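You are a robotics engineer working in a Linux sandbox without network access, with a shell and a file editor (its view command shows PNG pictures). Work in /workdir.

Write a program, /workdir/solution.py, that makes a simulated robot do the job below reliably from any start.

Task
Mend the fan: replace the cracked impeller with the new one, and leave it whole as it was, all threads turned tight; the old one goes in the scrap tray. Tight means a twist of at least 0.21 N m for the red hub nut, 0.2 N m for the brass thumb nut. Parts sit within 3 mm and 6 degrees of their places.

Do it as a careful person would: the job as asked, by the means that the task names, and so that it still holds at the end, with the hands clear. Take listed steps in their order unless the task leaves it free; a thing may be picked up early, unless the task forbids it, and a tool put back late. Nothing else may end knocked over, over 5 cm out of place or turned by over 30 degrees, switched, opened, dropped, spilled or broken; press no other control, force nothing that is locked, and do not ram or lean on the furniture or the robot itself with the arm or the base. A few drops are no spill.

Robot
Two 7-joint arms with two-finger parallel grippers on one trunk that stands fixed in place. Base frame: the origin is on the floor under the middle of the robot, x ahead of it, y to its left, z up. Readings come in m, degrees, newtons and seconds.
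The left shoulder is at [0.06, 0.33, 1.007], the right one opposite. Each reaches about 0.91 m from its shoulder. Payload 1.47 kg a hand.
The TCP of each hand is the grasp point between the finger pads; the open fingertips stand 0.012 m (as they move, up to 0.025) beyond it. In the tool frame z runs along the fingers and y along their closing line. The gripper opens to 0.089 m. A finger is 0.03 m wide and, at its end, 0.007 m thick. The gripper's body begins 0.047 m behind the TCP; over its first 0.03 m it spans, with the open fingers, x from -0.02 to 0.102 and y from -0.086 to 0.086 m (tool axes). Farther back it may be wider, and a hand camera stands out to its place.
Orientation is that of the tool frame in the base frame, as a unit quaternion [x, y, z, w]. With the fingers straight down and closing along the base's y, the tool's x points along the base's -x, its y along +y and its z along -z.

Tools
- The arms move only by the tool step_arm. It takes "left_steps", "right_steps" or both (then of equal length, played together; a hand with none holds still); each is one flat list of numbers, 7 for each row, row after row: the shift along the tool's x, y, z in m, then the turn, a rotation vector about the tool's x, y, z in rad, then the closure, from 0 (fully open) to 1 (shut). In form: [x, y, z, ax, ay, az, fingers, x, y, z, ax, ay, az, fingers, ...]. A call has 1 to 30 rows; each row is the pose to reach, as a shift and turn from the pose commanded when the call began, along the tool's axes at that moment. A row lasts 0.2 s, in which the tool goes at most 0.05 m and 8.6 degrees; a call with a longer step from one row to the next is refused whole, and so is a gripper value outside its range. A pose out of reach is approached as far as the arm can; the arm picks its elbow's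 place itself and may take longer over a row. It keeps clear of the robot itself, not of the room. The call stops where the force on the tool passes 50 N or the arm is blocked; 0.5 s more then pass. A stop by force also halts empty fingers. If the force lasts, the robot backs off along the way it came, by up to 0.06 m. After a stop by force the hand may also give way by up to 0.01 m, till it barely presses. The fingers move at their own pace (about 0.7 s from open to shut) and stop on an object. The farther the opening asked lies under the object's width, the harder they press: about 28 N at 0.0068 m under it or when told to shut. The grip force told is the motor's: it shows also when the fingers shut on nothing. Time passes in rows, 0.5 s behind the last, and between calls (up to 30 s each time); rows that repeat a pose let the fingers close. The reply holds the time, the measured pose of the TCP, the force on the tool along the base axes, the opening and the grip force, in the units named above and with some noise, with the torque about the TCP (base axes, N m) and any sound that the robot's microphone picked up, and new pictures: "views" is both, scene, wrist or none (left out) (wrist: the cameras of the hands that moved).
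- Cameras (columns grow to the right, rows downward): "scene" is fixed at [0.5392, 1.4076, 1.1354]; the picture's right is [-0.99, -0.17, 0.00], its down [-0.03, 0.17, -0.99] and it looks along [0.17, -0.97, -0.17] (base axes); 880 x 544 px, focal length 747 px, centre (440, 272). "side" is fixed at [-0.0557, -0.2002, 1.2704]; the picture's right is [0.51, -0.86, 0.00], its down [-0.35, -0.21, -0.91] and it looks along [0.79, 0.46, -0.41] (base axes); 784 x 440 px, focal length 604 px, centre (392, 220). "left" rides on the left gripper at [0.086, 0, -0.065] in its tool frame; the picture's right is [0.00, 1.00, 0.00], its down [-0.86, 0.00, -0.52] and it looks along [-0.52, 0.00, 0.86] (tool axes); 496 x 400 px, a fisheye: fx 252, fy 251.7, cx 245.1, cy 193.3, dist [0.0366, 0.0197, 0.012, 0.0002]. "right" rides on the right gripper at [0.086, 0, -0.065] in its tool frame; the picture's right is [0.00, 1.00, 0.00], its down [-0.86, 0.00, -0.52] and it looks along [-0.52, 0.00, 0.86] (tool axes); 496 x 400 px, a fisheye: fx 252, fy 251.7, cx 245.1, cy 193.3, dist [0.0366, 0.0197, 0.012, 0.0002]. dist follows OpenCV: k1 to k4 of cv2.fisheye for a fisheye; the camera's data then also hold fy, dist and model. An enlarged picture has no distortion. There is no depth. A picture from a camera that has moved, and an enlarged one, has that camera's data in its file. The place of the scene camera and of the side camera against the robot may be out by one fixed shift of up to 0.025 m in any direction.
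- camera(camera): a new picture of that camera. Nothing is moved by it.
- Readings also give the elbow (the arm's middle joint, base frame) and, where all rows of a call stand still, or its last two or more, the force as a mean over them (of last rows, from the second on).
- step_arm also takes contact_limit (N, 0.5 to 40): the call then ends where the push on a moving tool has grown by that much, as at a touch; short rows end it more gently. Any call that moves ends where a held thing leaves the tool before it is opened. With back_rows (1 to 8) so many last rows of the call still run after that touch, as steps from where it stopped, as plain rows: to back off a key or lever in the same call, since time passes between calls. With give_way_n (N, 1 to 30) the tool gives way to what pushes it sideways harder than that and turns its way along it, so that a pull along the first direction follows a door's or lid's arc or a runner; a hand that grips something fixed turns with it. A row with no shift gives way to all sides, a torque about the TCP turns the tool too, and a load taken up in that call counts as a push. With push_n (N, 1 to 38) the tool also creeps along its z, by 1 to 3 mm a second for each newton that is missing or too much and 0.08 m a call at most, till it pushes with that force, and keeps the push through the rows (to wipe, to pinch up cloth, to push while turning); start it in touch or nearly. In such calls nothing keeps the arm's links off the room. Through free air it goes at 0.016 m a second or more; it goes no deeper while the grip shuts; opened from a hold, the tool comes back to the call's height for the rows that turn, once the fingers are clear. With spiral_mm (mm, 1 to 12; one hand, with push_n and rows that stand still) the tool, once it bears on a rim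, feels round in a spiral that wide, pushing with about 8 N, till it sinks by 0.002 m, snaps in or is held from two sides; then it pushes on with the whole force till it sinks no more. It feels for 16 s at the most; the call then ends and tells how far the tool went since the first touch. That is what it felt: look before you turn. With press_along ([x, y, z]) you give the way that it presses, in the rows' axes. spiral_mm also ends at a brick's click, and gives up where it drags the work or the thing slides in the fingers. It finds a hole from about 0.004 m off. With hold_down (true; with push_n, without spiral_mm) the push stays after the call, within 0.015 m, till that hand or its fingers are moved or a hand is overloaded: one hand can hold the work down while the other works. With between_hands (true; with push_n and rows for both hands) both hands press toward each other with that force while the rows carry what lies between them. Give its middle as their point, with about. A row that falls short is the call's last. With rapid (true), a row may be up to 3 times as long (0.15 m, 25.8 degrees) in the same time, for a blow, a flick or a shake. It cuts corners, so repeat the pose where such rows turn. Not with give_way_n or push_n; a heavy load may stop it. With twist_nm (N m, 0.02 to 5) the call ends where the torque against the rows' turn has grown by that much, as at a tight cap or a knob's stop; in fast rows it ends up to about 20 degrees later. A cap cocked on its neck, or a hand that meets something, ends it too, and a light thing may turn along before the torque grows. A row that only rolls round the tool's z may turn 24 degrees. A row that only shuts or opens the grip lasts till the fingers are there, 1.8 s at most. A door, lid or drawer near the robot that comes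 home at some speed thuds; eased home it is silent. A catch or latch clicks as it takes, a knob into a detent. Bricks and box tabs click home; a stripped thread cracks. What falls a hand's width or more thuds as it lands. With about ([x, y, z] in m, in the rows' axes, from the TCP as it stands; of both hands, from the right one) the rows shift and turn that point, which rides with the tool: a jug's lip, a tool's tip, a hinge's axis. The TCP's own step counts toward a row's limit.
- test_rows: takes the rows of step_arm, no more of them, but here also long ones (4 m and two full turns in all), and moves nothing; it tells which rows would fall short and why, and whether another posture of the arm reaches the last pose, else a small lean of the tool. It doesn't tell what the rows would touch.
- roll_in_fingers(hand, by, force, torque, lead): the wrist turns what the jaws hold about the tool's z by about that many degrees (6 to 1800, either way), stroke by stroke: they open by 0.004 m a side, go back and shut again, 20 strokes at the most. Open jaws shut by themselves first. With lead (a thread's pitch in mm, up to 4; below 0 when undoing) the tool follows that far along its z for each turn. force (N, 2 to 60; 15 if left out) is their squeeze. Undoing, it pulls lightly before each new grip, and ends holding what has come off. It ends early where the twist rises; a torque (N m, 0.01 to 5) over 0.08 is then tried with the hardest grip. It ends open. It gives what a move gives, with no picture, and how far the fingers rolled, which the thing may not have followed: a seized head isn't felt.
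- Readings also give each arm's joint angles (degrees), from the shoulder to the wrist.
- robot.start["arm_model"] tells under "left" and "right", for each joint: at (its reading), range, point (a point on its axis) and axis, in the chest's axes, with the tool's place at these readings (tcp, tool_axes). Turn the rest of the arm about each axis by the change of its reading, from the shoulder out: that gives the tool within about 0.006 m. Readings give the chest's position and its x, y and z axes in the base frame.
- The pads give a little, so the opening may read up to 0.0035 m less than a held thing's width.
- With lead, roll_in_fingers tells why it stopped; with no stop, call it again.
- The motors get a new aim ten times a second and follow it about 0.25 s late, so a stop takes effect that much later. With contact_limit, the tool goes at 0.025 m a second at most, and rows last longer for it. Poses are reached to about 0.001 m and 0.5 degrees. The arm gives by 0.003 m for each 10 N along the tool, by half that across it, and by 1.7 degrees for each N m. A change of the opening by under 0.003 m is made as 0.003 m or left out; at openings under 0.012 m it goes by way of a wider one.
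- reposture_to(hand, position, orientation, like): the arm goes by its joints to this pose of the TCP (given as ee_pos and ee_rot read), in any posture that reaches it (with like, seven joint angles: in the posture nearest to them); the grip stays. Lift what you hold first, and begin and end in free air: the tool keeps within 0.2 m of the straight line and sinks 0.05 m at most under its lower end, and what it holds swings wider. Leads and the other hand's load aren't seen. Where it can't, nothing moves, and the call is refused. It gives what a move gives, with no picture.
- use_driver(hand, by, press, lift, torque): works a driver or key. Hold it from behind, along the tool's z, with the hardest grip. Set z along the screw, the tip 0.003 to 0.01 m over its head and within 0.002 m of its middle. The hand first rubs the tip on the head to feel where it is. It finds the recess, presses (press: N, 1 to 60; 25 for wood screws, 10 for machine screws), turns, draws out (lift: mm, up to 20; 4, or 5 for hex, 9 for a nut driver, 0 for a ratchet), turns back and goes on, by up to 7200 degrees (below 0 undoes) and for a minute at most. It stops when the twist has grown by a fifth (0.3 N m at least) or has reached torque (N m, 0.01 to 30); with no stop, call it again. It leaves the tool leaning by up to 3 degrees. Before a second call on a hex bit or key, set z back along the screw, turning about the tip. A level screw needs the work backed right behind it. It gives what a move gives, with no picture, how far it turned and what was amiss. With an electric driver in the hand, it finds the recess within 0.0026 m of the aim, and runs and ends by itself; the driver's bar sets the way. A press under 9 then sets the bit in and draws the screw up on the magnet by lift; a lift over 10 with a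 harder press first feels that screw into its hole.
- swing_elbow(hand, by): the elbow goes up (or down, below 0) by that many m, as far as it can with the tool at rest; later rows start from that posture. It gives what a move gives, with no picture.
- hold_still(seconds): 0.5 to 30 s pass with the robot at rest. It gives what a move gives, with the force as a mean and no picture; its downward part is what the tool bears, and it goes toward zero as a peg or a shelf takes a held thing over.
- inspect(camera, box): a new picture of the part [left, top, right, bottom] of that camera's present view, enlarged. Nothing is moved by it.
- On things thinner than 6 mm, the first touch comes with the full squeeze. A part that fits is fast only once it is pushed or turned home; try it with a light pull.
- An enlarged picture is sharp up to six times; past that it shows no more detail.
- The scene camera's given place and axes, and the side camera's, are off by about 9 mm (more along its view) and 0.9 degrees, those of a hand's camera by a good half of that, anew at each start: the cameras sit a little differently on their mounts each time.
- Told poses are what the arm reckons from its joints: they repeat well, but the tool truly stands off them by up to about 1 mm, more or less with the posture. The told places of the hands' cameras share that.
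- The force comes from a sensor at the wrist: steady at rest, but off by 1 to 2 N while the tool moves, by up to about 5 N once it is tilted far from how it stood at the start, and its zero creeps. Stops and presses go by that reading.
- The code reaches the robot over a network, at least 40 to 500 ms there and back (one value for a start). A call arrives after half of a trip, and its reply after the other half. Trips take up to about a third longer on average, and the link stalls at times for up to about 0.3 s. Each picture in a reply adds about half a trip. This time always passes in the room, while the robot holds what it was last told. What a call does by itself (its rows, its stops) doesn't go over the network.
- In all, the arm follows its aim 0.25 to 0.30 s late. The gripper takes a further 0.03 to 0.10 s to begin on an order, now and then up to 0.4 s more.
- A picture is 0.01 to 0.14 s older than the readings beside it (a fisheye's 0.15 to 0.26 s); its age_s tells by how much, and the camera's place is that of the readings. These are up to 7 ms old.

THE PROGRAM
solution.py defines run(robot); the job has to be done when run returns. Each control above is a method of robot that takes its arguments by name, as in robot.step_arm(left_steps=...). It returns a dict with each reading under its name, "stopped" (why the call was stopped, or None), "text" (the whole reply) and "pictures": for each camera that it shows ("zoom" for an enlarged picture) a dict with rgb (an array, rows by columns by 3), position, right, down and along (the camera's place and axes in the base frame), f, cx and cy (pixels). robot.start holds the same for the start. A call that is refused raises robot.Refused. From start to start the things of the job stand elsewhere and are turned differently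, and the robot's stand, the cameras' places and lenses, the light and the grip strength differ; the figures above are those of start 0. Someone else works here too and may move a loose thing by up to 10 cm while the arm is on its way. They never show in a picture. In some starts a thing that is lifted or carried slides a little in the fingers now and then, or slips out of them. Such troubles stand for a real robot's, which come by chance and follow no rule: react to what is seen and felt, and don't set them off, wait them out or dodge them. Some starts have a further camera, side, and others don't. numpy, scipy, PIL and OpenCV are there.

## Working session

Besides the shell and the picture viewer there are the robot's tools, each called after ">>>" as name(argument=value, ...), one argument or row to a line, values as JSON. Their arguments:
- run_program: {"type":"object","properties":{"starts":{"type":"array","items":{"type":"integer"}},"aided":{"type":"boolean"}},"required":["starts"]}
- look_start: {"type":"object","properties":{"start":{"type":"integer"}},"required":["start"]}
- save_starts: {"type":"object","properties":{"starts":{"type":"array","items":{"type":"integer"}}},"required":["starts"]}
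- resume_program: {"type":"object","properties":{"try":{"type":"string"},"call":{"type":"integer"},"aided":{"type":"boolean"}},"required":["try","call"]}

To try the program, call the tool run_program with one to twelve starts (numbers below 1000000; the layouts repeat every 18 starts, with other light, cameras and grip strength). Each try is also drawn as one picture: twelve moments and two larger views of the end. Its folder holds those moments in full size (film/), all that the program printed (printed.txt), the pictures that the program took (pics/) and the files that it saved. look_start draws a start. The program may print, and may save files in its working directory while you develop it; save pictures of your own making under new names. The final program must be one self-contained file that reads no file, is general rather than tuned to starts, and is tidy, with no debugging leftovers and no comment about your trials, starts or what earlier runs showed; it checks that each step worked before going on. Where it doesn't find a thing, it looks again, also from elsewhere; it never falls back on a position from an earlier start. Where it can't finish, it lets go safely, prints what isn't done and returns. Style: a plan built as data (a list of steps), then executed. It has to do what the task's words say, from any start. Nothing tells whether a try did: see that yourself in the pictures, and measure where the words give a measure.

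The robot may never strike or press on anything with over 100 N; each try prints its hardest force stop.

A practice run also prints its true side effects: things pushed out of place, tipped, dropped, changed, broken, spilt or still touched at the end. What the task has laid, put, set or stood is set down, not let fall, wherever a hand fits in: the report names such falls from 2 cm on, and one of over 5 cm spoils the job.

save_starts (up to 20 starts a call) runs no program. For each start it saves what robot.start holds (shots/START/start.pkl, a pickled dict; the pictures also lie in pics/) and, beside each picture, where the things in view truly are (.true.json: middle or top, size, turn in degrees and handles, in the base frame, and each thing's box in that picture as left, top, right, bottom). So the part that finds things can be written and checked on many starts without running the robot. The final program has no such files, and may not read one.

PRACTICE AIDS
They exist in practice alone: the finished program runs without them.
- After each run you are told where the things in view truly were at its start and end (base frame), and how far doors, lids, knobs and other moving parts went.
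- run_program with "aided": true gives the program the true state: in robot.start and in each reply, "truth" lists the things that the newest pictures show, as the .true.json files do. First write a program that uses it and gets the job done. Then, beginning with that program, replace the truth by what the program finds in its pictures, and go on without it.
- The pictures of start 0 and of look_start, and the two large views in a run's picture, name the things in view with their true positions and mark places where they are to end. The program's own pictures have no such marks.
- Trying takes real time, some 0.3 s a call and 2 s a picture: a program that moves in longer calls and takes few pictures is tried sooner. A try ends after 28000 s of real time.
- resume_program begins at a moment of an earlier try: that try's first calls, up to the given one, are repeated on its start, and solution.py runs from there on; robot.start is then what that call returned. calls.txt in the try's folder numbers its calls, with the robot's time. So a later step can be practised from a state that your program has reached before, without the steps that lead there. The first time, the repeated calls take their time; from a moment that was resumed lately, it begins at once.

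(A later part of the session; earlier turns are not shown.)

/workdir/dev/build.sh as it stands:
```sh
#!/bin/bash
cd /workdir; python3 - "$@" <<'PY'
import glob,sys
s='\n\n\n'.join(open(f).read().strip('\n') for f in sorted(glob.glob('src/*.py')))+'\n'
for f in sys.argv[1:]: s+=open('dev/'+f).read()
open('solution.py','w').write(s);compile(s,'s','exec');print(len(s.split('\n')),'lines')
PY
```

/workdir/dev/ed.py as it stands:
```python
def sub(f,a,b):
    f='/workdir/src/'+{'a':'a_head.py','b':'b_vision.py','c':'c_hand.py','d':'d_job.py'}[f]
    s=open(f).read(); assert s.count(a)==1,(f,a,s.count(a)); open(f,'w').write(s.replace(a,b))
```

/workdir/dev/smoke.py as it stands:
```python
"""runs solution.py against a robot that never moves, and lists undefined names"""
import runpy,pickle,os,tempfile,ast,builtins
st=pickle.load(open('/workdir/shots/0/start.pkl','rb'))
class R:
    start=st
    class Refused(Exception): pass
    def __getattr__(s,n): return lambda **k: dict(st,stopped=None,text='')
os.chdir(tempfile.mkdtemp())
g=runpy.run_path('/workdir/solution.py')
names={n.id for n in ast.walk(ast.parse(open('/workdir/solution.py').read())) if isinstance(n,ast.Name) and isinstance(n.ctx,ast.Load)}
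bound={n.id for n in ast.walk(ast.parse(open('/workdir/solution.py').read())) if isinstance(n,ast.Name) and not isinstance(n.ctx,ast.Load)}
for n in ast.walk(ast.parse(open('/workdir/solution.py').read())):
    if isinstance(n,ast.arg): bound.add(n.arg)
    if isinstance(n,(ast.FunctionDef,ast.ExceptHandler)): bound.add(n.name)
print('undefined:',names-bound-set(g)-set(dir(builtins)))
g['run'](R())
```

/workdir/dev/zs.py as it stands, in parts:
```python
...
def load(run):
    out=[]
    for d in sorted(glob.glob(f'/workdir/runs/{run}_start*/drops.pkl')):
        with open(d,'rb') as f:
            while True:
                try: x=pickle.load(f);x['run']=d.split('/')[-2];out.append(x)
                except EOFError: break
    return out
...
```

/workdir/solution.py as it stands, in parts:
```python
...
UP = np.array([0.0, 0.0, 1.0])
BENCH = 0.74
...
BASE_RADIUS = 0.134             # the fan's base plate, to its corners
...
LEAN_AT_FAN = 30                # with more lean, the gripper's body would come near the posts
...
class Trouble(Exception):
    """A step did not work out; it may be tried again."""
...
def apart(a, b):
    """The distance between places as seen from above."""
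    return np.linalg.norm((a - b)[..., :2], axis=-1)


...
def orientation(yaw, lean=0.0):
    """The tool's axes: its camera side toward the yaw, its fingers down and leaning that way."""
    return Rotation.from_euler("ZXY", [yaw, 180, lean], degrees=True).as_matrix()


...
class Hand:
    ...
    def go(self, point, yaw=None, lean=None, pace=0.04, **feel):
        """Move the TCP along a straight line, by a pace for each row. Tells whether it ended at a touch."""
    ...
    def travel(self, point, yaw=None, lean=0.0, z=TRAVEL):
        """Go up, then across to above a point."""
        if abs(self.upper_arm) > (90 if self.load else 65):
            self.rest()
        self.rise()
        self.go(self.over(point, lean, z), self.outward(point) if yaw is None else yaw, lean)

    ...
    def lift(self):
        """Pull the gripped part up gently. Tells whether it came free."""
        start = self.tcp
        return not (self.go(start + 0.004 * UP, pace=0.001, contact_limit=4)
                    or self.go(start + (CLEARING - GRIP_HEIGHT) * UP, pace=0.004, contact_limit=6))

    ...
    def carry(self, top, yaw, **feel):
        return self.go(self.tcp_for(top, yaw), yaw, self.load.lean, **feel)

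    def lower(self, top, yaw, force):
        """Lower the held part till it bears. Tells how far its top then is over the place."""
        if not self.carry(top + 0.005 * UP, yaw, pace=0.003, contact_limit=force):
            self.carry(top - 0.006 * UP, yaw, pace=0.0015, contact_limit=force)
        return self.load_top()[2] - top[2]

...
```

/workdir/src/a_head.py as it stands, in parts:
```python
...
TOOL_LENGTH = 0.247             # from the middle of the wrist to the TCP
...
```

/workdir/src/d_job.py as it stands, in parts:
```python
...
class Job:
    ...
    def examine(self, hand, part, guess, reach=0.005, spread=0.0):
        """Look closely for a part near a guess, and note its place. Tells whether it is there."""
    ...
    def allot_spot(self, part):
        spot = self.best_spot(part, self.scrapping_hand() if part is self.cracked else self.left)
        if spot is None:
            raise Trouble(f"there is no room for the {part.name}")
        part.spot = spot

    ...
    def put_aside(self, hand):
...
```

```bash
cd /workdir && sed -n 381,800p src/d_job.py
```

```text
    def let_go(self):
        """After a trouble: put down what is held, open the fingers, get clear and look for what has fallen."""
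        for hand in (self.right, self.left):
            if hand.load and not hand.load.part.mounted:
                self.put_aside(hand)
            hand.load = None
            hand.fingers(max(hand.opening, hand.width + 0.01))
            hand.rise()
        self.right.rest()
        for part in self.parts.values():
            if part.lost_by:
                self.find_fallen(part.lost_by, part)
                self.right.rest()

    def give_up(self, hand):
        """Lower whatever is still held till it bears, open the fingers and get clear."""
        if hand.load:
            hand.go(at_height(hand.tcp, BENCH + FINGERTIP), pace=0.003, contact_limit=3)
            hand.release(hand.load.part.kind)
        hand.rest()

    # The steps

    def survey(self):
        """Look over the bench for the fan, the new impeller, the tray and bare places."""
        self.withdraw()
        views, guards, impellers, trays = [], [], [], []
        for x, lean in ((0.5, 25.0), (0.42, 15.0), (0.52, 40.0)):
            for y in (0.55, 0.33, 0.11, -0.11):
                self.left.go(np.array([x, y, 1.12]), 0.0, lean)
                view = self.left.glance()
                views.append(view)
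                ahead = np.array([0.6, view.origin[1], BENCH + IMPELLER.height])
                guards += pattern_matches(view, self.guard, at_height(ahead, GUARD.seat), 0.3, CAMERA_DOUBT)
                impellers += pattern_matches(view, self.new, ahead, 0.3)
                trays.append(match_tray(view, ahead + [0.02, -0.05, 0.0], 0.3))
            guard, new, tray = (max(found, key=lambda match: match[0], default=(0,))
                                for found in (guards, impellers, trays))
            if guard[0] > 0.28 and new[0] > 0.37 and tray[0] > 0.85:
                self.guard.top, self.new.top, self.tray = guard[1], new[1], tray[1]
                self.grid, self.bare = bare_bench(views, guard[1], min(guard[1][0] - 0.095, new[1][0] - 0.017))
                return
        raise Trouble("the fan, the new impeller and the tray are not all to be seen")

    def tune_camera(self):
        self.find_fan()
        nearest = min((nut.top for nut in self.nuts), key=lambda top: apart(top, self.left.shoulder))
        self.left.calibrate(THUMB_NUT.rings, at_height(nearest, THUMB_NUT.seat))
        for part in self.parts.values():
            if part.mounted:
                part.top = self.place_of(part)
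        self.fan_known = False

    def look_closer(self):
        self.locate(self.left, self.new)
        self.find_tray(self.left)

    def draw_fan_near(self):
        """Bring all three posts within reach of the upright tool, by the shortest way that is free."""
        for _ in range(3):
            self.find_fan()
            posts = [self.place_of(nut) for nut in self.nuts]
            if max(apart(post, self.left.shoulder) for post in posts) <= UPRIGHT_REACH:
                return
            shifts = plane_grid(np.zeros(3), 0.2, 0.005).reshape(-1, 3)
            fit = np.all([apart(post + shifts, self.left.shoulder) < UPRIGHT_REACH - 0.008 for post in posts], axis=0)
            for place, radius in self.loose_things():
                fit &= apart(self.fan + shifts, place) >= min(BASE_RADIUS + radius + 0.005, apart(self.fan, place))
            if fit.any():
                self.slide_fan(min(shifts[fit], key=np.linalg.norm))
        raise Trouble("the fan cannot be brought within reach")

    def make_room(self):
        if self.scrapping_hand() is self.right:
            self.allot_spot(self.cracked)
        if self.best_spot(self.guard, self.left) is None:
            self.cracked.spot = None
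        for part in (self.guard, *self.nuts, self.hub_nut):
            self.allot_spot(part)

    def unscrew(self, part):
        """Turn a nut till it has risen off its thread, and lift it off."""
        hand, kind = self.left, part.kind
        if not part.mounted:
            return
        self.draw_fan_near()
        self.straddle(hand, part)
        free = kind.seat + kind.thread
        for _ in range(4):
            for _ in range(max(2, int((free - part.top[2]) / kind.pitch * 180 / WRIST_RANGE) + 1)):
                hand.regrip(kind, -WRIST_RANGE, kind.seat + TURNING_HEIGHT)
                hand.roll(-2 * WRIST_RANGE, kind.pitch)
            hand.release(kind)
            if not self.examine(hand, part, at_height(part.top, free), spread=kind.thread):
                raise Trouble(f"the {part.name} is not to be seen between the fingers")
            if part.top[2] > free - 0.002:
                hand.go(part.top + GRIP_HEIGHT * UP)
                hand.grip(part)
                if hand.lift():
                    part.mounted = False
                    return
                hand.release(kind)
        raise Trouble(f"the {part.name} does not come off its thread")

    def set_aside(self, part):
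        if part.spot is None:
            self.allot_spot(part)
        self.pick(self.left, part, self.left.lean_for(part.spot))
        self.put_aside(self.left)

    def scrap(self, part):
        """Lay a part in the tray; where that is far, the right hand takes the part over on the bench."""
        hand = self.scrapping_hand()
        if hand is self.right:
            if part.mounted or hand.lean_for(part.top) > 20:
                self.set_aside(part)
            self.left.rest()
            if not hand.calibrated:
                self.locate(hand, part)
                hand.calibrate(part.kind.rings, at_height(part.top, BENCH + part.kind.height))
        self.find_tray(hand)
        self.pick(hand, part, hand.lean_for(self.tray))
        if not self.set_down(hand, self.tray, TRAY_FLOOR):
            raise Trouble(f"the {part.name} does not get down into the tray")
        self.find_tray(hand)
        self.locate(hand, part)
        if apart(part.top, self.tray) > 0.03 or part.top[2] > TRAY_FLOOR + part.kind.height + 0.006:
            raise Trouble(f"the {part.name} does not lie in the tray")
        part.spot = None
        self.right.rest()

    def put_on(self, part):
        """Lower a part over its pin or pins, as far as it goes without turning."""
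        hand, kind = self.left, part.kind
        self.find_fan()
        if kind.thread:
            self.draw_fan_near()
        if kind is GUARD:
            self.sight_studs()
        self.pick(hand, part)
        mark = (HUB_NUT.rings, HUB_NUT.seat) if kind is GUARD else kind.pin
        middle = self.sight_mark(mark, self.place_of(part), 0.0 if kind.thread else CAMERA_PLACE[0])
        top, outward = at_height(middle, kind.seat + kind.thread), hand.outward(middle)
        hand.travel(top, outward, hand.load.lean)
        if not hand.check_load():
            raise Trouble(f"the {part.name} is not to be made out in the fingers")
        spin = self.spin if kind is GUARD else self.blade_spin
        yaw = outward + wrap(spin - hand.load.spin - outward, kind.symmetry)
        hand.travel(top, yaw, hand.load.lean)
        for rise in (0.008, 0.004):
            hand.carry(at_height(top, kind.pin[1] + kind.height + rise), yaw)
        if hand.lower(top, yaw, 5) > 0.002 and hand.feel_in(top) > 0.002:
            raise Trouble(f"the {part.name} does not go on")
        part.top, part.spin, part.mounted = top, hand.yaw + hand.load.spin, True
        hand.release(kind)
        seen = self.examine(hand, part, top, spread=0.004) if kind.thread else self.visit(hand, part, top, 0.012, 0.0)
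        if not seen or apart(part.top, top) > 0.003 or abs(part.top[2] - top[2]) > 0.003:
            part.lost_by = hand
            raise Trouble(f"the {part.name} does not sit in its place")
        part.top = top

    def seated(self, hand, part):
        return (self.examine(hand, part, at_height(part.top, part.kind.seat), spread=part.kind.thread)
                and part.top[2] < part.kind.seat + 0.0015)

    def tighten(self, part):
        """Run a nut down its thread, then turn it on by small steps till it bears the twist asked for at rest."""
        hand, kind = self.left, part.kind
        z = kind.seat + TURNING_HEIGHT
        if np.linalg.norm(hand.tcp - part.top) < 0.025:
            hand.go(at_height(part.top, z + kind.thread), lean=0.0)
        else:
            self.draw_fan_near()
            self.straddle(hand, part)
        zero, borne = hand.twist, 0.0
        for _ in range(16):
            hand.regrip(kind, WRIST_RANGE, z)
            if hand.roll(2 * WRIST_RANGE, kind.pitch, twist_nm=0.15) and self.seated(hand, part):
                break
        else:
            raise Trouble(f"the {part.name} does not run down its thread")
        hand.regrip(kind, 90, z)
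        for turn in range(0, 180, 3):
            hand.roll(3, 0.0)
            borne = max(borne, hand.twist - zero)
            if hand.twist - zero > kind.tight + np.interp(turn, (60, 180), (0.08, 0.02)):
                break
        hand.release(kind)
        hand.rise()
        if borne < kind.tight + 0.02:
            raise Trouble(f"the {part.name} bears only {borne:.2f} N m")
        print(f"The {part.name} bears {borne:.2f} N m.")

    def push_fan_back(self):
        for slack in (0.003, 0.003, 0.006, 0.02):
            self.find_fan()
            if np.linalg.norm(self.drawn) < slack:
                return
            self.slide_fan(-self.drawn, -self.swung)
        raise Trouble("the fan does not go back to its place")

    def look_over(self):
        """See that the guard and its nuts are down in their places."""
        self.fan_known = False
        self.find_fan()
        for part in (self.guard, *self.nuts):
            self.locate(self.left, part)
            if np.linalg.norm(part.top - self.place_of(part)) > 0.004:
                raise Trouble(f"the {part.name} is not in its place")

    def withdraw(self):
        self.right.rest()
        self.left.rest()


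PLAN = [
    ("survey", None),
    ("tune_camera", None),
    ("look_closer", None),
    ("draw_fan_near", None),
    ("make_room", None),
    *[(action, nut) for nut in THUMB_NUTS for action in ("unscrew", "set_aside")],
    ("set_aside", "guard"),
    ("unscrew", "hub nut"),
    ("set_aside", "hub nut"),
    ("scrap", "cracked impeller"),
    ("put_on", "new impeller"),
    ("put_on", "hub nut"),
    ("tighten", "hub nut"),
    ("put_on", "guard"),
    *[(action, nut) for nut in THUMB_NUTS for action in ("put_on", "tighten")],
    ("push_fan_back", None),
    ("look_over", None),
    ("withdraw", None),
]
ATTEMPTS = 6


def wording(step):
    return " ".join(filter(None, step)).replace("_", " ")


def carry_out(job, step, troubles):
    """Do one step, letting go and beginning it anew after each trouble. Tells whether it was done."""
    action, name = step
    for _ in range(ATTEMPTS):
        try:
            getattr(job, action)(*([job.parts[name]] if name else []))
            return True
        except troubles as trouble:
            print(f"{wording(step)}: {trouble}")
        for _ in range(2):
            try:
                job.let_go()
                break
            except troubles as trouble:
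                print(f"letting go: {trouble}")
    return False


def run(robot):
    job, troubles = Job(robot), (Trouble, robot.Refused, ValueError)      # the last from a fit that breaks down
    for number, step in enumerate(PLAN):
        if not carry_out(job, step, troubles):
            for hand in (job.right, job.left):
                with suppress(*troubles):
                    job.give_up(hand)
            print("Not done: " + "; ".join(map(wording, PLAN[number:])))
            return
    print("The fan is mended.")
```

```bash
cd /workdir && cat dev/dbg.py; echo ------; cat dev/zone.py; echo ------; cat dev/zone3.py; echo ------; cat dev/st.py; echo -----; cat dev/stage.py; ls runs | tail -5; ls runs/$(ls runs | tail -1)
```

```text
# ---- development logging
import traceback as _tb, pickle as _pk
np.set_printoptions(precision=4, suppress=True, linewidth=220)
_S = dict(t=0.0, n=0, truth=None, pic=0)
_print = print
def _log(*a):
    with open("log.txt", "a") as f: _print("%4d %6.1f" % (_S["n"], _S["t"]), *a, file=f)
class _Spy:
    def __init__(s, r): s._r = r; s.start = r.start; s.Refused = r.Refused
    def __getattr__(s, name):
        def call(**kw):
            try: r = getattr(s._r, name)(**kw)
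            except s._r.Refused as e:
                _log("REFUSED", name, e); raise
            _S["n"] += 1; _S["t"] = r.get("time", _S["t"])
            if r.get("truth"): _S["truth"] = r["truth"]
            if name == "reposture_to": _log("reposture", kw["hand"], r[kw["hand"] + "_joint angles"], r["stopped"])
            if name == "step_arm":
                h = "left" if "left_steps" in kw else "right"
                R = Rotation.from_quat(r[h + "_ee_rot"]).as_matrix()
                extra = [l[:160] for l in r["text"].split("\n") if not l.startswith(("left_", "right_", "chest", "time", "left joints", "right joints", "stopped in"))]
                _log("   ", h[0], len(kw[h + "_steps"]) // 7, np.array(r[h + "_ee_pos"]), "yaw %.1f lean %.1f" % (bearing(R[:, 1]) + 90, np.degrees(np.arcsin(R[2, 0]))), "J", r[h + "_joint angles"][2], r[h + "_joint angles"][-1],
                     "w", r[h + "_width"], "F", r[h + "_force"], "Tz", r[h + "_wrist_torque"][2], {k: v for k, v in kw.items() if k not in ("views", h + "_steps", "press_along")} or "", (r["stopped"] or "")[:75], extra or "")
            return r
        return call
def _near(p):
    T = [t for t in _S["truth"] or [] if "centre" in t and "foot_top_z" in t and t["name"] != "fan motor"]
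    if not T or p is None: return ""
    t = min(T, key=lambda t: np.linalg.norm(np.r_[t["centre"][:2], t["foot_top_z"][1]] - p))
    return "| %s %s top %s yaw %s tilt %s" % (t["name"], t["centre"][:2], t["foot_top_z"][1], t["yaw"], t["tilt"])
def _wrap(cls, name, say):
    f = getattr(cls, name)
    def g(self, *a, **k):
        r = f(self, *a, **k); _log(name, *say(self, r, *a)); return r
    setattr(cls, name, g)
_wrap(Job, "examine", lambda s, r, h, p, g, *a: (p.name, r, "guess", g, "->", p.top, "spin %.1f" % p.spin, _near(p.top)))
_wrap(Job, "sight_mark", lambda s, r, m, p, *a: (m, p, "->", r))
_wrap(Job, "settle_fan", lambda s, r, *a: (s.fan, s.spin))
_wrap(Job, "find_tray", lambda s, r, *a: (s.tray, _near(s.tray)))
_wrap(Job, "allot_spot", lambda s, r, p: (p.name, p.spot))
_wrap(Hand, "calibrate", lambda s, r, *a: (s.correction * 1000,))
_wrap(Hand, "check_load", lambda s, r: (r, s.load.offset, "lean %.1f spin %.1f" % (s.load.lean, s.load.spin), s.load_top(), _near(s.load_top())))
_wrap(Hand, "lower", lambda s, r, *a: ("%.4f" % r,))
_wrap(Hand, "feel_in", lambda s, r, *a: ("%.4f" % r,))
for _n in ("search_rings", "fit_rings", "fit_guard", "match_tray"):
    def _mk(f, n):
        def g(*a, **k):
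            r = f(*a, **k); _log("      ", n, "%.2f" % r[0], r[1]); return r
        return g
    globals()[_n] = _mk(globals()[_n], _n)
_carry, _run, _init = carry_out, run, Trouble.__init__
def _tinit(s, *a): _init(s, *a); _log("TROUBLE", *a)
Trouble.__init__ = _tinit
def carry_out(job, step, troubles):
    _log("STEP", step)
    with open("states.pkl", "ab") as f:
        _pk.dump((_S["n"], step, {k: v for k, v in vars(job).items() if k in ("fan", "tray", "grid", "bare", "spin", "blade_spin", "fan_known", "drawn", "swung")},
                  {p.name: (p.mounted, p.top, p.spin, p.spot) for p in job.parts.values()}, [(h.correction, h.calibrated, h.gains, h.opening) for h in (job.left, job.right)]), f)
    return _carry(job, step, troubles)
def run(robot):
    try: _run(_Spy(robot))
    except Exception: _log(_tb.format_exc()); _print(_tb.format_exc()[-200:])
------

# ---- staged drops over the fan: the fingers open somewhere along the level part of a carry
_RNG = np.random.default_rng()
_ARM = dict(on=set(), job=None, chance=1.0)
_ZONE = {THUMB_NUT: (0.0, 0.15), HUB_NUT: (0.008, 0.14), IMPELLER: (0.008, 0.15), GUARD: (0.008, 0.18)}
_play = Hand.play
def _truths(hand, part):
    T = {}
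    for cam in ("scene", hand.side):
        for t in hand.robot.camera(camera=cam).get("truth") or []:
            if "foot_top_z" in t: T[(t["name"], *t["centre"])] = t
    key = dict(guard="fan guard").get(part.name, "thumb nut" if "thumb" in part.name else part.name)
    fan = [t for t in T.values() if t["name"] == "fan motor"]
    return fan and fan[0]["centre"][:2], [(t["centre"][:2], t["foot_top_z"], t["tilt"]) for t in T.values() if key in t["name"]]
def _staged(self, rows, **feel):
    load, job = self.load, _ARM["job"]
    if load and load.part.name in _ARM["on"] and not load.part.mounted and not feel and self.tcp[2] > TRAVEL - 0.01:
        R = np.array(rows, float)
        path = self.load_top() + R[:, :3] @ self.axes.T
        lo, hi = _ZONE[load.part.kind]
        if apart(path[-1], self.load_top()) > 0.02:
            full = np.vstack([np.zeros(7), R]); s = np.arange(len(full))
            fine = np.linspace(0, len(R), 400)
            F = np.column_stack([np.interp(fine, s, full[:, i]) for i in range(6)])
            P = self.load_top() + F[:, :3] @ self.axes.T
            ok = np.flatnonzero((apart(P, job.fan) > lo) & (apart(P, job.fan) < hi) & (apart(P, P[-1]) > 1e-4) & (apart(P, P[0]) > 0.006))
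            if len(ok) and _RNG.random() < _ARM["chance"]:
                _ARM["on"].discard(load.part.name)
                at = fine[_RNG.choice(ok)]
                marks = np.r_[np.arange(at % 1, at - 0.5, 1), at, min(at + 0.5, len(R))]
                shut = self.row()[6]; self.opening = load.part.kind.width + 0.008
                new = [[np.interp(m, s, full[:, i]) for i in range(6)] + [shut if m < at + 0.01 else self.row()[6]] for m in marks]
                where = self.load_top() + self.axes @ np.array(new[-2][:3])
                _play(self, new + [new[-1]])
                self.load, self.opening = None, 0.0
                _play(self, [self.row()] * 6)
                self.load = load
                fan, things = _truths(self, load.part)
                _log("STAGED", load.part.name, "from", where.round(3), "fan", fan, things)
                return _play(self, [self.row()])
    return _play(self, rows, **feel)
Hand.play = _staged
_jinit = Job.__init__
def _ji(self, robot): _jinit(self, robot); _ARM["job"] = self
Job.__init__ = _ji
def print(*a):
    _log("PRINT", *a)
    if str(a[0]).startswith(("Not done", "The fan is", "Traceback")) or "Error" in str(a[0]): _print(str(a[0])[:600] if "Error" in str(a[0]) else str(a[0])[:60])
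def _record(job, part):
    hand = job.left; hand.load = None; hand.opening = FULL_OPENING
    level, views = at_height(part.top, BENCH + 0.06), []
    for shift in ((0, 0, 0), (-0.06, 0.12, 0), (-0.06, -0.12, 0), (0.08, 0, 0)):
        v = job.overlook(hand, level + shift); views.append((v.picture, v.origin, v.axes, hand.gains))
    with open("drops.pkl", "ab") as f: _pk.dump(dict(name=part.name, last=part.top, fan=job.fan, spin=job.spin, views=views, truth=_truths(hand, part), n=_S["n"]), f)
------

_wrap(Job, "locate_aslant", lambda s, r, h, p: (p.name, p.top, "tilt %.0f" % np.degrees(np.arccos(r[2])), "axis", r, _near(p.top)))
_wrap(Job, "way_in", lambda s, r, h, p, a: (r[0], "turn %.0f lean %.0f slant %.0f" % (r[1] - h.outward(p.top), r[2], r[3])))
_sa = search_aslant
def search_aslant(*a):
    r = _sa(*a); _log("       search_aslant %.2f" % r[0], r[1], r[2][:, 2]); return r
def _recover(job, part, T):
    for k in range(3):
        try: job.let_go(); _log("RESULT ok", k); return True
        except T as e: _log("failed", e)
    _log("RESULT lost"); part.lost_by = None; job.left.load = None
    return False
def _main(robot):
    job = Job(robot); T = (Trouble, robot.Refused)
    for step in PLAN[:5]: carry_out(job, step, T)
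    for part in (*job.nuts, job.guard, job.hub_nut, job.cracked):
        if part.kind.thread and not carry_out(job, ("unscrew", part.name), T): return
        for k in range(2 if "thumb" in part.name else 3):
            _log("STEP", ("stage", part.name)); _ARM["on"].add(part.name)
            try:
                if part.mounted or job.left.load: job.set_aside(part)
                else:
                    job.pick(job.left, part); job.left.travel(job.place_of(part), lean=job.left.load.lean); _ARM["on"].clear(); job.put_aside(job.left)
            except T:
                _ARM["on"].clear()
                if not _recover(job, part, T):
                    if part.kind is GUARD and apart(part.top, job.fan) < 0.1: return
                    break
        _ARM["on"].clear()
        if part.mounted: carry_out(job, ("set_aside", part.name), T)
def run(robot):
    try: _main(_Spy(robot))
    except Exception: _print(_tb.format_exc()[-400:])
------
import sys,glob,re,numpy as np
for d in sorted(glob.glob(f'/workdir/runs/{sys.argv[1]}_start*')):
    print('==',d.split('/')[-1],end='');last=None
    for l in open(d+'/log.txt'):
        w=l.split()
        if 'STAGED' in l:
            m=re.search(r'STAGED (.*) from \[(.*?)\] fan (\[.*?\]) (.*)',l);p=np.array(m[2].split(),float);fan=eval(m[3]);T=eval(m[4])
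            if 'thumb' in m[1] and fan: T=[t for t in T if abs(np.hypot(*(np.array(t[0])-fan))-0.084)>0.002 or t[1][0]<0.85]
            t=min(T,key=lambda t:np.hypot(*(p[:2]-t[0]))) if T else None
            print('\n %s %s'%(w[0],m[1][:6]),('r%s z%.3f t%s'%('%.3f'%np.hypot(*(np.array(t[0])-fan)) if fan else '?',t[1][1]-.74,t[2]) if t else 'unseen'),end='');last=None
        elif len(w)>2 and w[2]=='way_in': print(' way(%s)'%','.join(w[-5::2]),end='')
        elif 'RESULT' in l: print(' =>',w[3],end='')
        elif 'TROUBLE' in l and 'slipped' not in l:
            s=re.sub(r'(first|second|third) thumb |the ','',' '.join(w[3:]))[:30]
            if s!=last: print(' |%s %s'%(w[0],s),end='')
            last=s
    print()
-----

# ---- staged drops: the fingers open at a random moment of a carry
_RNG = np.random.default_rng()
_HAZARD = dict(rate=1 / 45.0, only=None)      # per second of holding
_play = Hand.play
def _staged(self, rows, **feel):
    load = self.load
    if load and not _S.get("sliding") and "push_n" not in feel and np.abs(np.array(rows)[:, :3]).max() > 0.005:
        rate = _HAZARD["rate"] * (1.0 if self.tcp[2] > 0.83 or np.array(rows)[-1, 2] < -0.06 else 0.25)
        if _RNG.random() < rate * (0.2 * len(rows) + 0.7):
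            k = int(_RNG.integers(len(rows)))
            rows = [list(r) for r in rows[:k + 2]]
            self.opening = load.part.kind.width + 0.008
            for r in rows[max(k - 1, 0):]: r[6] = self.row()[6]
            if len(rows) == 1: rows = rows * 2
            _play(self, rows)
            self.load, self.opening = None, 0.0
            _play(self, [self.row()] * 6)
            self.load = load
            T = {}
            for cam in ("scene", self.side):
                for t in self.robot.camera(camera=cam).get("truth") or []:
                    if "foot_top_z" in t: T[(t["name"], *t["centre"])] = t
            key = dict(guard="fan guard").get(load.part.name, "thumb nut" if "thumb" in load.part.name else load.part.name)
            fan = [t for t in T.values() if t["name"] == "fan motor"]
            _log("STAGED", load.part.name, "from", self.load_top().round(3), "fan", fan and fan[0]["centre"][:2],
                 [(t["centre"][:2], t["foot_top_z"], t["tilt"]) for t in T.values() if key in t["name"]])
            return _play(self, [self.row()])
    return _play(self, rows, **feel)
Hand.play = _staged
_slide = Job.slide_fan
def _sl(self, *a):
    _S["sliding"] = True
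    try: return _slide(self, *a)
    finally: _S["sliding"] = False
Job.slide_fan = _sl
def print(*a):
    _log("PRINT", *a)
    if str(a[0]).startswith(("Not done", "The fan is", "Traceback")) or "Error" in str(a[0]): _print(str(a[0])[:600] if "Error" in str(a[0]) else str(a[0])[:60])
ATTEMPTS = 3
035_start9
036_start0
036_start2
036_start5
036_start9
calls.txt
film
film.png
log.txt
pics
printed.txt
solution.py
states.pkl
```

```bash
cd /workdir/dev && diff <(sed -n '/def best_spot/,/return self.grid/p' src_v1/d_job.py) <(sed -n '/def best_spot/,/return self.grid/p' ../src/d_job.py); cat > edit7.py <<'EOF'
from ed import sub
sub('a','''REST_POSTURE =''','''STEEPEST = 57                   # with more lean, the wrist would come down on the bench
GENTLY = dict(pace=0.005, contact_limit=6)      # for a move on which something may be in the way
REST_POSTURE =''')
sub('c','''load.lean = np.degrees(np.arcsin(frame[:, 2] @ self.axes[:, 0]))''','''load.lean = min(np.degrees(np.arcsin(frame[:, 2] @ self.axes[:, 0])), STEEPEST)''')
sub('d','''        if part.mounted or not kind.thread:
            return False''','''        if part.mounted or not kind.thread or apart(guess, self.fan) < BASE_RADIUS:
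            return False''')
sub('d','''        hand.go(start + 0.025 * UP)
''','')
sub('d','''                free = apart(part.top, self.fan) > 0.17 and part.top[2] < BENCH + kind.height + 0.012
''','''                free = self.lies_free(part)
''')
sub('d','''    def find_fallen(self''','''    def lies_free(self, part):
        """Whether a part lies low down, with room for the gripper between it and the fan."""
        return apart(part.top, self.fan) > 0.17 and part.top[2] < BENCH + part.kind.height + 0.012

    def find_fallen(self''')
sub('d','''        nearest = 0.3 + (TOOL_LENGTH * np.sin(np.radians(taker.load.lean)) if taker.load else 0.0)
''','')
sub('d','''(np.minimum(giving, taking) > nearest))''','''(np.minimum(giving, taking) > 0.3))''')
sub('d','''-5 < slant < 58''','''-5 < slant < STEEPEST''')
sub('d','''        hand.travel(part.top, yaw, lean)
        hand.go(part.top + above + 0.03 * UP)
        if not self.examine(hand, part, part.top):
            raise Trouble(f"the {part.name} is no longer where it was")
        hand.go(part.top + above + 0.018 * UP)
        if hand.go(part.top + above, pace=0.003, contact_limit=5):
            part.blocked += (yaw,)
''','''        care = {} if part.mounted or self.lies_free(part) else GENTLY
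        hand.travel(part.top, yaw, lean)
        met = hand.go(part.top + above + 0.03 * UP, **care)
        if not (met or self.examine(hand, part, part.top)):
            raise Trouble(f"the {part.name} is no longer where it was")
        if (met or hand.go(part.top + above + 0.018 * UP, **care)
                or hand.go(part.top + above, pace=0.003, contact_limit=5)):
            part.blocked += (yaw,)
            part.lost_by = hand if care else None
''')
sub('d','''                self.blade_spin = part.spin
            part.mounted = False
''','''                self.blade_spin = part.spin
            part.mounted, part.lost_by = False, None
''')
sub('d','''        hand.carry(top + 0.04 * UP, yaw)
        if hand.lower(top, yaw, 3) > 0.007:''','''        care = GENTLY if hand.load.lean > LEAN_AT_FAN else {}
        if hand.carry(top + 0.04 * UP, yaw, **care) or hand.lower(top, yaw, 3) > 0.007:''')
sub('d','''        if hand.go(before, pace=0.005, contact_limit=6):''','''        if hand.go(before, **GENTLY):''')
sub('d','''            if not hand.lift(-orientation(yaw, slant)[:, 2], 0.08):''','''            if not hand.lift(-orientation(yaw, lean if part.kind.thread else slant)[:, 2], 0.08):''')
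sub('d','''            hand.go(before, pace=0.006, contact_limit=8)''','''            hand.go(before, **GENTLY)''')
sub('d','''        if part.kind.thread:
            self.allot_spot(part)
        self.put_aside(hand)
''','''        self.put_aside(hand)
''')
sub('a','''# it has slipped out of that hand and has not been found since''','''# it got away from that hand, and is yet to be found and fetched''')
EOF
python3 edit7.py && ./build.sh && cd .. && python3 dev/smoke.py | tail -2; grep -n "def let_go" -B4 solution.py
```

```text
6a7
>         nearest = 0.3 + (TOOL_LENGTH * np.sin(np.radians(taker.load.lean)) if taker.load else 0.0)
9c10
<                & (np.minimum(giving, taking) > 0.3))
---
>                & (np.minimum(giving, taking) > nearest))
1366 lines
letting go: the right arm does not reach [ 0.48 -0.49  1.12]
Not done: survey; tune camera; look closer; draw fan near; make room; unscrew first thumb nut; set aside first thumb nut; unscrew second thumb nut; set aside second thumb nut; unscrew third thumb nut; set aside third thumb nut; set aside guard; unscrew hub nut; set aside hub nut; scrap cracked impeller; put on new impeller; put on hub nut; tighten hub nut; put on guard; put on first thumb nut; tighten first thumb nut; put on second thumb nut; tighten second thumb nut; put on third thumb nut; tighten third thumb nut; push fan back; look over; withdraw
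1092-        hand.rise()
1093-        hand.go(hand.over(hand.tcp, slant, max(hand.tcp[2], TRAVEL)), lean=slant)
1094-        self.put_aside(hand)
1095-
1096:    def let_go(self):
```

```bash
cd /workdir && dev/build.sh dbg.py zone.py zone3.py
```

```text
1516 lines
```

>>> run_program(
  starts=[1,4,7,13],
  aided=true,
)

```text
start 1: the program ran to its end; ended at 2406 s after 1048 calls; force stops 0; side effects: cf nut was dropped, not set down; cf guard was dropped, not set down; cf nut was dropped, not set down; cf nut was dropped, not set down; picture: runs/037_start1/film.png
truly, at the start (base frame, m): fan motor middle [0.689, 0.177, 0.806], turned -103.0 degrees; new impeller middle [0.546, -0.194, 0.754], turned -110.0 degrees; fan guard middle [0.697, 0.175, 0.866], turned -103.0 degrees; red hub nut middle [0.689, 0.177, 0.835], turned -103.0 degrees; brass thumb nut middle [0.771, 0.158, 0.867], turned -103.0 degrees; brass thumb nut middle [0.664, 0.257, 0.867], turned -103.0 degrees; brass thumb nut middle [0.632, 0.115, 0.867], turned -103.0 degrees; cracked impeller middle [0.689, 0.177, 0.814], turned -103.0 degrees; scrap top [0.736, -0.145, 0.744], turned -90.0 degrees; scrap tray middle [0.736, -0.145, 0.755], turned -90.0 degrees
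truly, at the end (base frame, m): fan motor middle [0.629, 0.184, 0.806], turned -100.0 degrees; new impeller middle [0.546, -0.194, 0.754], turned -110.0 degrees; fan guard middle [0.584, 0.357, 0.75], turned 85.0 degrees; red hub nut middle [0.574, -0.065, 0.754], turned 62.0 degrees; brass thumb nut middle [0.62, -0.011, 0.747], turned -159.0 degrees; brass thumb nut middle [0.541, 0.382, 0.747], turned -56.0 degrees; brass thumb nut middle [0.483, 0.055, 0.747], turned 104.0 degrees; cracked impeller middle [0.63, 0.185, 0.814], turned -96.0 degrees; scrap top [0.736, -0.145, 0.744], turned -90.0 degrees; scrap tray middle [0.736, -0.145, 0.755], turned -90.0 degrees; yellow lead middle [0.582, -0.54, 0.743]; yellow plug middle [0.71, -0.51, 0.748], turned -90.0 degrees; yellow plug middle [0.71, -0.57, 0.748], turned -90.0 degrees

start 4: the program ran to its end; ended at 2306 s after 1043 calls; force stops 0; side effects: cf nut was dropped, not set down; cf nut was dropped, not set down; cf nut was dropped, not set down; cf guard was dropped, not set down; picture: runs/037_start4/film.png
truly, at the start (base frame, m): fan motor middle [0.704, 0.178, 0.806], turned -103.0 degrees; new impeller middle [0.488, 0.097, 0.754], turned 65.0 degrees; fan guard middle [0.713, 0.176, 0.866], turned -103.0 degrees; red hub nut middle [0.704, 0.178, 0.835], turned -103.0 degrees; brass thumb nut middle [0.786, 0.16, 0.867], turned -103.0 degrees; brass thumb nut middle [0.679, 0.258, 0.867], turned -103.0 degrees; brass thumb nut middle [0.647, 0.116, 0.867], turned -103.0 degrees; cracked impeller middle [0.704, 0.178, 0.814], turned -103.0 degrees; scrap top [0.578, -0.136, 0.744], turned 24.0 degrees; scrap tray middle [0.578, -0.136, 0.755], turned 24.0 degrees
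truly, at the end (base frame, m): fan motor middle [0.64, 0.231, 0.806], turned -100.0 degrees; new impeller middle [0.488, 0.097, 0.754], turned 65.0 degrees; fan guard middle [0.599, 0.457, 0.75], turned -36.0 degrees; red hub nut middle [0.696, 0.243, 0.81], turned 164.0 degrees; brass thumb nut middle [0.844, 0.331, 0.747], turned 2.0 degrees; brass thumb nut middle [0.69, 0.495, 0.747], turned -59.0 degrees; brass thumb nut middle [0.801, -0.014, 0.753], turned -4.0 degrees; cracked impeller middle [0.64, 0.231, 0.814], turned -104.0 degrees; scrap top [0.578, -0.136, 0.744], turned 24.0 degrees; leaflet middle [0.957, 0.153, 0.873], turned -95.0 degrees; yellow lead middle [0.532, -0.49, 0.743]; scrap tray middle [0.578, -0.136, 0.755], turned 24.0 degrees; yellow plug middle [0.66, -0.46, 0.748], turned -90.0 degrees; yellow plug middle [0.66, -0.52, 0.748], turned -90.0 degrees

start 7: the program ran to its end; ended at 2779 s after 1358 calls; force stops 0; side effects: cf guard was dropped, not set down; cf nut was dropped, not set down; cf nut was dropped, not set down; picture: runs/037_start7/film.png
truly, at the start (base frame, m): fan motor middle [0.654, 0.142, 0.806], turned -98.0 degrees; new impeller middle [0.541, -0.157, 0.754], turned 30.0 degrees; fan guard middle [0.663, 0.141, 0.866], turned -98.0 degrees; red hub nut middle [0.654, 0.142, 0.835], turned -98.0 degrees; brass thumb nut middle [0.737, 0.13, 0.867], turned -98.0 degrees; brass thumb nut middle [0.623, 0.22, 0.867], turned -98.0 degrees; brass thumb nut middle [0.602, 0.076, 0.867], turned -98.0 degrees; cracked impeller middle [0.654, 0.143, 0.814], turned -98.0 degrees; scrap top [0.736, -0.095, 0.744], turned -90.0 degrees
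truly, at the end (base frame, m): fan motor middle [0.618, 0.147, 0.806], turned -98.0 degrees; new impeller middle [0.541, -0.157, 0.754], turned 30.0 degrees; fan guard middle [0.568, 0.312, 0.75], turned 122.0 degrees; red hub nut middle [0.515, 0.404, 0.747], turned 67.0 degrees; brass thumb nut middle [0.555, -0.036, 0.747], turned 143.0 degrees; brass thumb nut middle [0.539, 0.33, 0.747], turned 34.0 degrees; brass thumb nut middle [0.61, 0.494, 0.747], turned 64.0 degrees; cracked impeller middle [0.535, 0.529, 0.754], turned 45.0 degrees; scrap top [0.736, -0.095, 0.744], turned -90.0 degrees; yellow lead middle [0.582, -0.49, 0.743]; yellow plug middle [0.71, -0.52, 0.748], turned -90.0 degrees; yellow plug middle [0.71, -0.46, 0.748], turned -90.0 degrees

start 13: the program ran to its end; ended at 1917 s after 1125 calls; force stops 1, the hardest at 98 N; side effects: cf hub nut on the floor; cf nut on the floor; cf nut was dropped, not set down; cf nut was dropped, not set down; cf guard was dropped, not set down; picture: runs/037_start13/film.png
truly, at the start (base frame, m): fan motor middle [0.656, 0.119, 0.806], turned -65.0 degrees; new impeller middle [0.462, -0.161, 0.754], turned 65.0 degrees; fan guard middle [0.664, 0.122, 0.866], turned -65.0 degrees; red hub nut middle [0.656, 0.119, 0.835], turned -65.0 degrees; brass thumb nut middle [0.732, 0.154, 0.867], turned -65.0 degrees; brass thumb nut middle [0.587, 0.167, 0.867], turned -65.0 degrees; brass thumb nut middle [0.649, 0.035, 0.867], turned -65.0 degrees; cracked impeller middle [0.656, 0.119, 0.814], turned -65.0 degrees; scrap top [0.686, -0.245, 0.744], turned -90.0 degrees
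truly, at the end (base frame, m): fan motor middle [0.629, 0.119, 0.806], turned -64.0 degrees; new impeller middle [0.462, -0.161, 0.754], turned 65.0 degrees; fan guard middle [0.698, 0.309, 0.75], turned 41.0 degrees; red hub nut middle [1.044, 1.599, 0.007], turned -25.0 degrees; brass thumb nut middle [0.664, 0.015, 0.747], turned -112.0 degrees; brass thumb nut middle [0.997, -1.849, 0.013], turned -57.0 degrees; brass thumb nut middle [0.521, 0.38, 0.747], turned 85.0 degrees; cracked impeller middle [0.481, 0.26, 0.754], turned -59.0 degrees; scrap top [0.687, -0.281, 0.744], turned -98.0 degrees; yellow lead middle [0.532, -0.64, 0.743]; yellow plug middle [0.66, -0.61, 0.748], turned -90.0 degrees
```

```bash
cd /workdir && python3 dev/st.py 037; grep -n "force" runs/037_start13/log.txt | grep -iv "contact\|grown" | head; cat runs/037_start13/printed.txt | tail -5
```

```text
== 037_start1
 94 first  r0.103 z0.021 t0 way(90,55,41) => ok
 157 first  unseen => ok |176 nut does not come free
 232 second r0.164 z0.015 t180 way(-15,10,10) => ok
 302 second r0.126 z0.015 t180 way(-60,50,50) => ok
 388 third  unseen way(-75,0,0) |419 fingers met something at nut way(-90,0,-0) way(70,45,45) => ok
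 514 third  unseen way(105,55,55) => ok
 574 guard r0.179 z0.020 t180 way(0,0,-0) |611 fingers did not shut on guard way(15,0,-0) way(-15,0,-0) => lost
 717 hub nu r0.169 z0.033 t90 way(-25,5,5) => ok
 793 hub nu r0.080 z0.021 t180 way(5,55,55) => ok
 857 hub nu r0.061 z0.092 t71 |902 hub nut is not to be found way(-130,25,55) |925 fingers met something at hub n |985 hub nut is not to be found way(-115,30,55) => ok |1021 there is no room for cracked i => ok => ok => ok
== 037_start13
 95 first  r0.302 z0.015 t180 => ok |121 left arm was stopped: stopped  => ok
 159 second r0.194 z0.015 t180 => ok
 187 second r0.302 z0.015 t180 |207 nut is not to be found |227 nut lies out of reach |252 nut is not to be found |272 nut lies out of reach |302 nut is not to be found |322 nut lies out of reach => lost
 356 third  r0.053 z0.135 t1 => ok
 386 third  r0.110 z0.015 t0 way(-50,0,-0) => ok
 446 guard r0.197 z0.028 t3 => ok
 468 guard r0.067 z0.165 t29 |482 guard is not to be found way(-55,45,16) => ok
 532 guard r0.201 z0.020 t180 way(0,10,10) |567 fingers did not shut on guard way(-15,10,10) way(15,10,10) => lost
 671 hub nu r0.732 z-0.663 t24 |733 hub nut is not to be found => lost
 939 cracke r0.026 z0.129 t20 |978 cracked impeller is not to be  way(105,25,10) => ok |1021 cracked impeller is no longer  => ok
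 1046 cracke r0.140 z0.054 t11 |1088 cracked impeller is not to be  way(5,50,36) => ok
== 037_start4
 95 first  r0.101 z0.021 t0 way(-90,55,55) => ok
 155 first  r0.227 z0.015 t0 |199 nut is not to be found => lost
 373 second r0.121 z0.015 t180 way(-65,50,50) => ok
 437 second r0.167 z0.015 t180 way(0,10,10) => ok
 519 third  r0.154 z0.015 t180 way(-5,0,0) => ok
 587 third  r0.293 z0.030 t90 |603 nut is not to be found => lost
 711 guard r0.164 z0.028 t2 way(0,5,6) => ok
 773 guard r0.018 z0.147 t10 |789 guard is not to be found way(-90,0,10) => ok |829 guard is no longer where it wa => ok
 868 hub nu r0.057 z0.091 t61 |891 hub nut is not to be found way(75,70,48) |915 fingers met something at hub n |939 hub nut is not to be found way(75,70,48) |963 fingers met something at hub n |989 hub nut is not to be found way(60,50,56) |1013 fingers met something at hub n => lost |1015 there is no room for cracked i => ok => ok => ok
== 037_start7
 94 first  r0.095 z0.021 t0 way(90,50,50) => ok
 156 first  r0.142 z0.015 t180 way(-45,5,5) => ok
 238 second r0.129 z0.015 t0 way(-20,50,50) => ok
 300 second r0.107 z0.021 t0 way(-65,55,55) => ok
 382 third  r0.070 z0.135 t1 |409 nut is not to be found way(-70,30,30) => ok |450 nut is no longer where it was => ok
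 468 guard r0.181 z0.027 t2 => ok
 494 guard r0.168 z0.020 t180 way(-15,15,15) |529 fingers did not shut on guard way(15,5,5) way(0,10,10) => lost
 633 hub nu r0.057 z0.081 t29 |684 hub nut is not to be found way(100,35,57) |708 fingers met something at hub n |769 hub nut is not to be found way(115,40,54) |794 fingers did not shut on hub nu way(-100,55,55) => ok
 862 hub nu r0.063 z0.021 t0 way(-90,55,55) |896 fingers met something at hub n way(-95,70,55) => ok
 960 hub nu r0.058 z0.079 t19 |1012 hub nut is not to be found way(110,45,55) |1036 fingers met something at hub n way(-95,55,55) => ok
 1105 cracke r0.141 z0.054 t10 way(20,0,13) => ok
 1171 cracke r0.102 z0.129 t55 |1210 cracked impeller is not to be  way(-80,70,10) => ok
 1264 cracke r0.143 z0.048 t0 way(-55,30,30) way(-20,30,30) => ok
178: 121  193.2     l 2 [ 0.7222 -0.1527  0.7683] yaw -40.8 lean 28.7 J 20.6 3.0 w 0.0368 F [-0.5, -1.0, 0.1] Tz 0.14  stopped in row 2 (left hand): the force on the tool passed its limit at 98  ['stops so far: 1, the hardest at 98 N']
179: 121  193.2 TROUBLE the left arm was stopped: stopped in row 2 (left hand): the force on the tool passed its limit at 98 N (the readings are from after the stop); the commanded pose is now the measured one
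```

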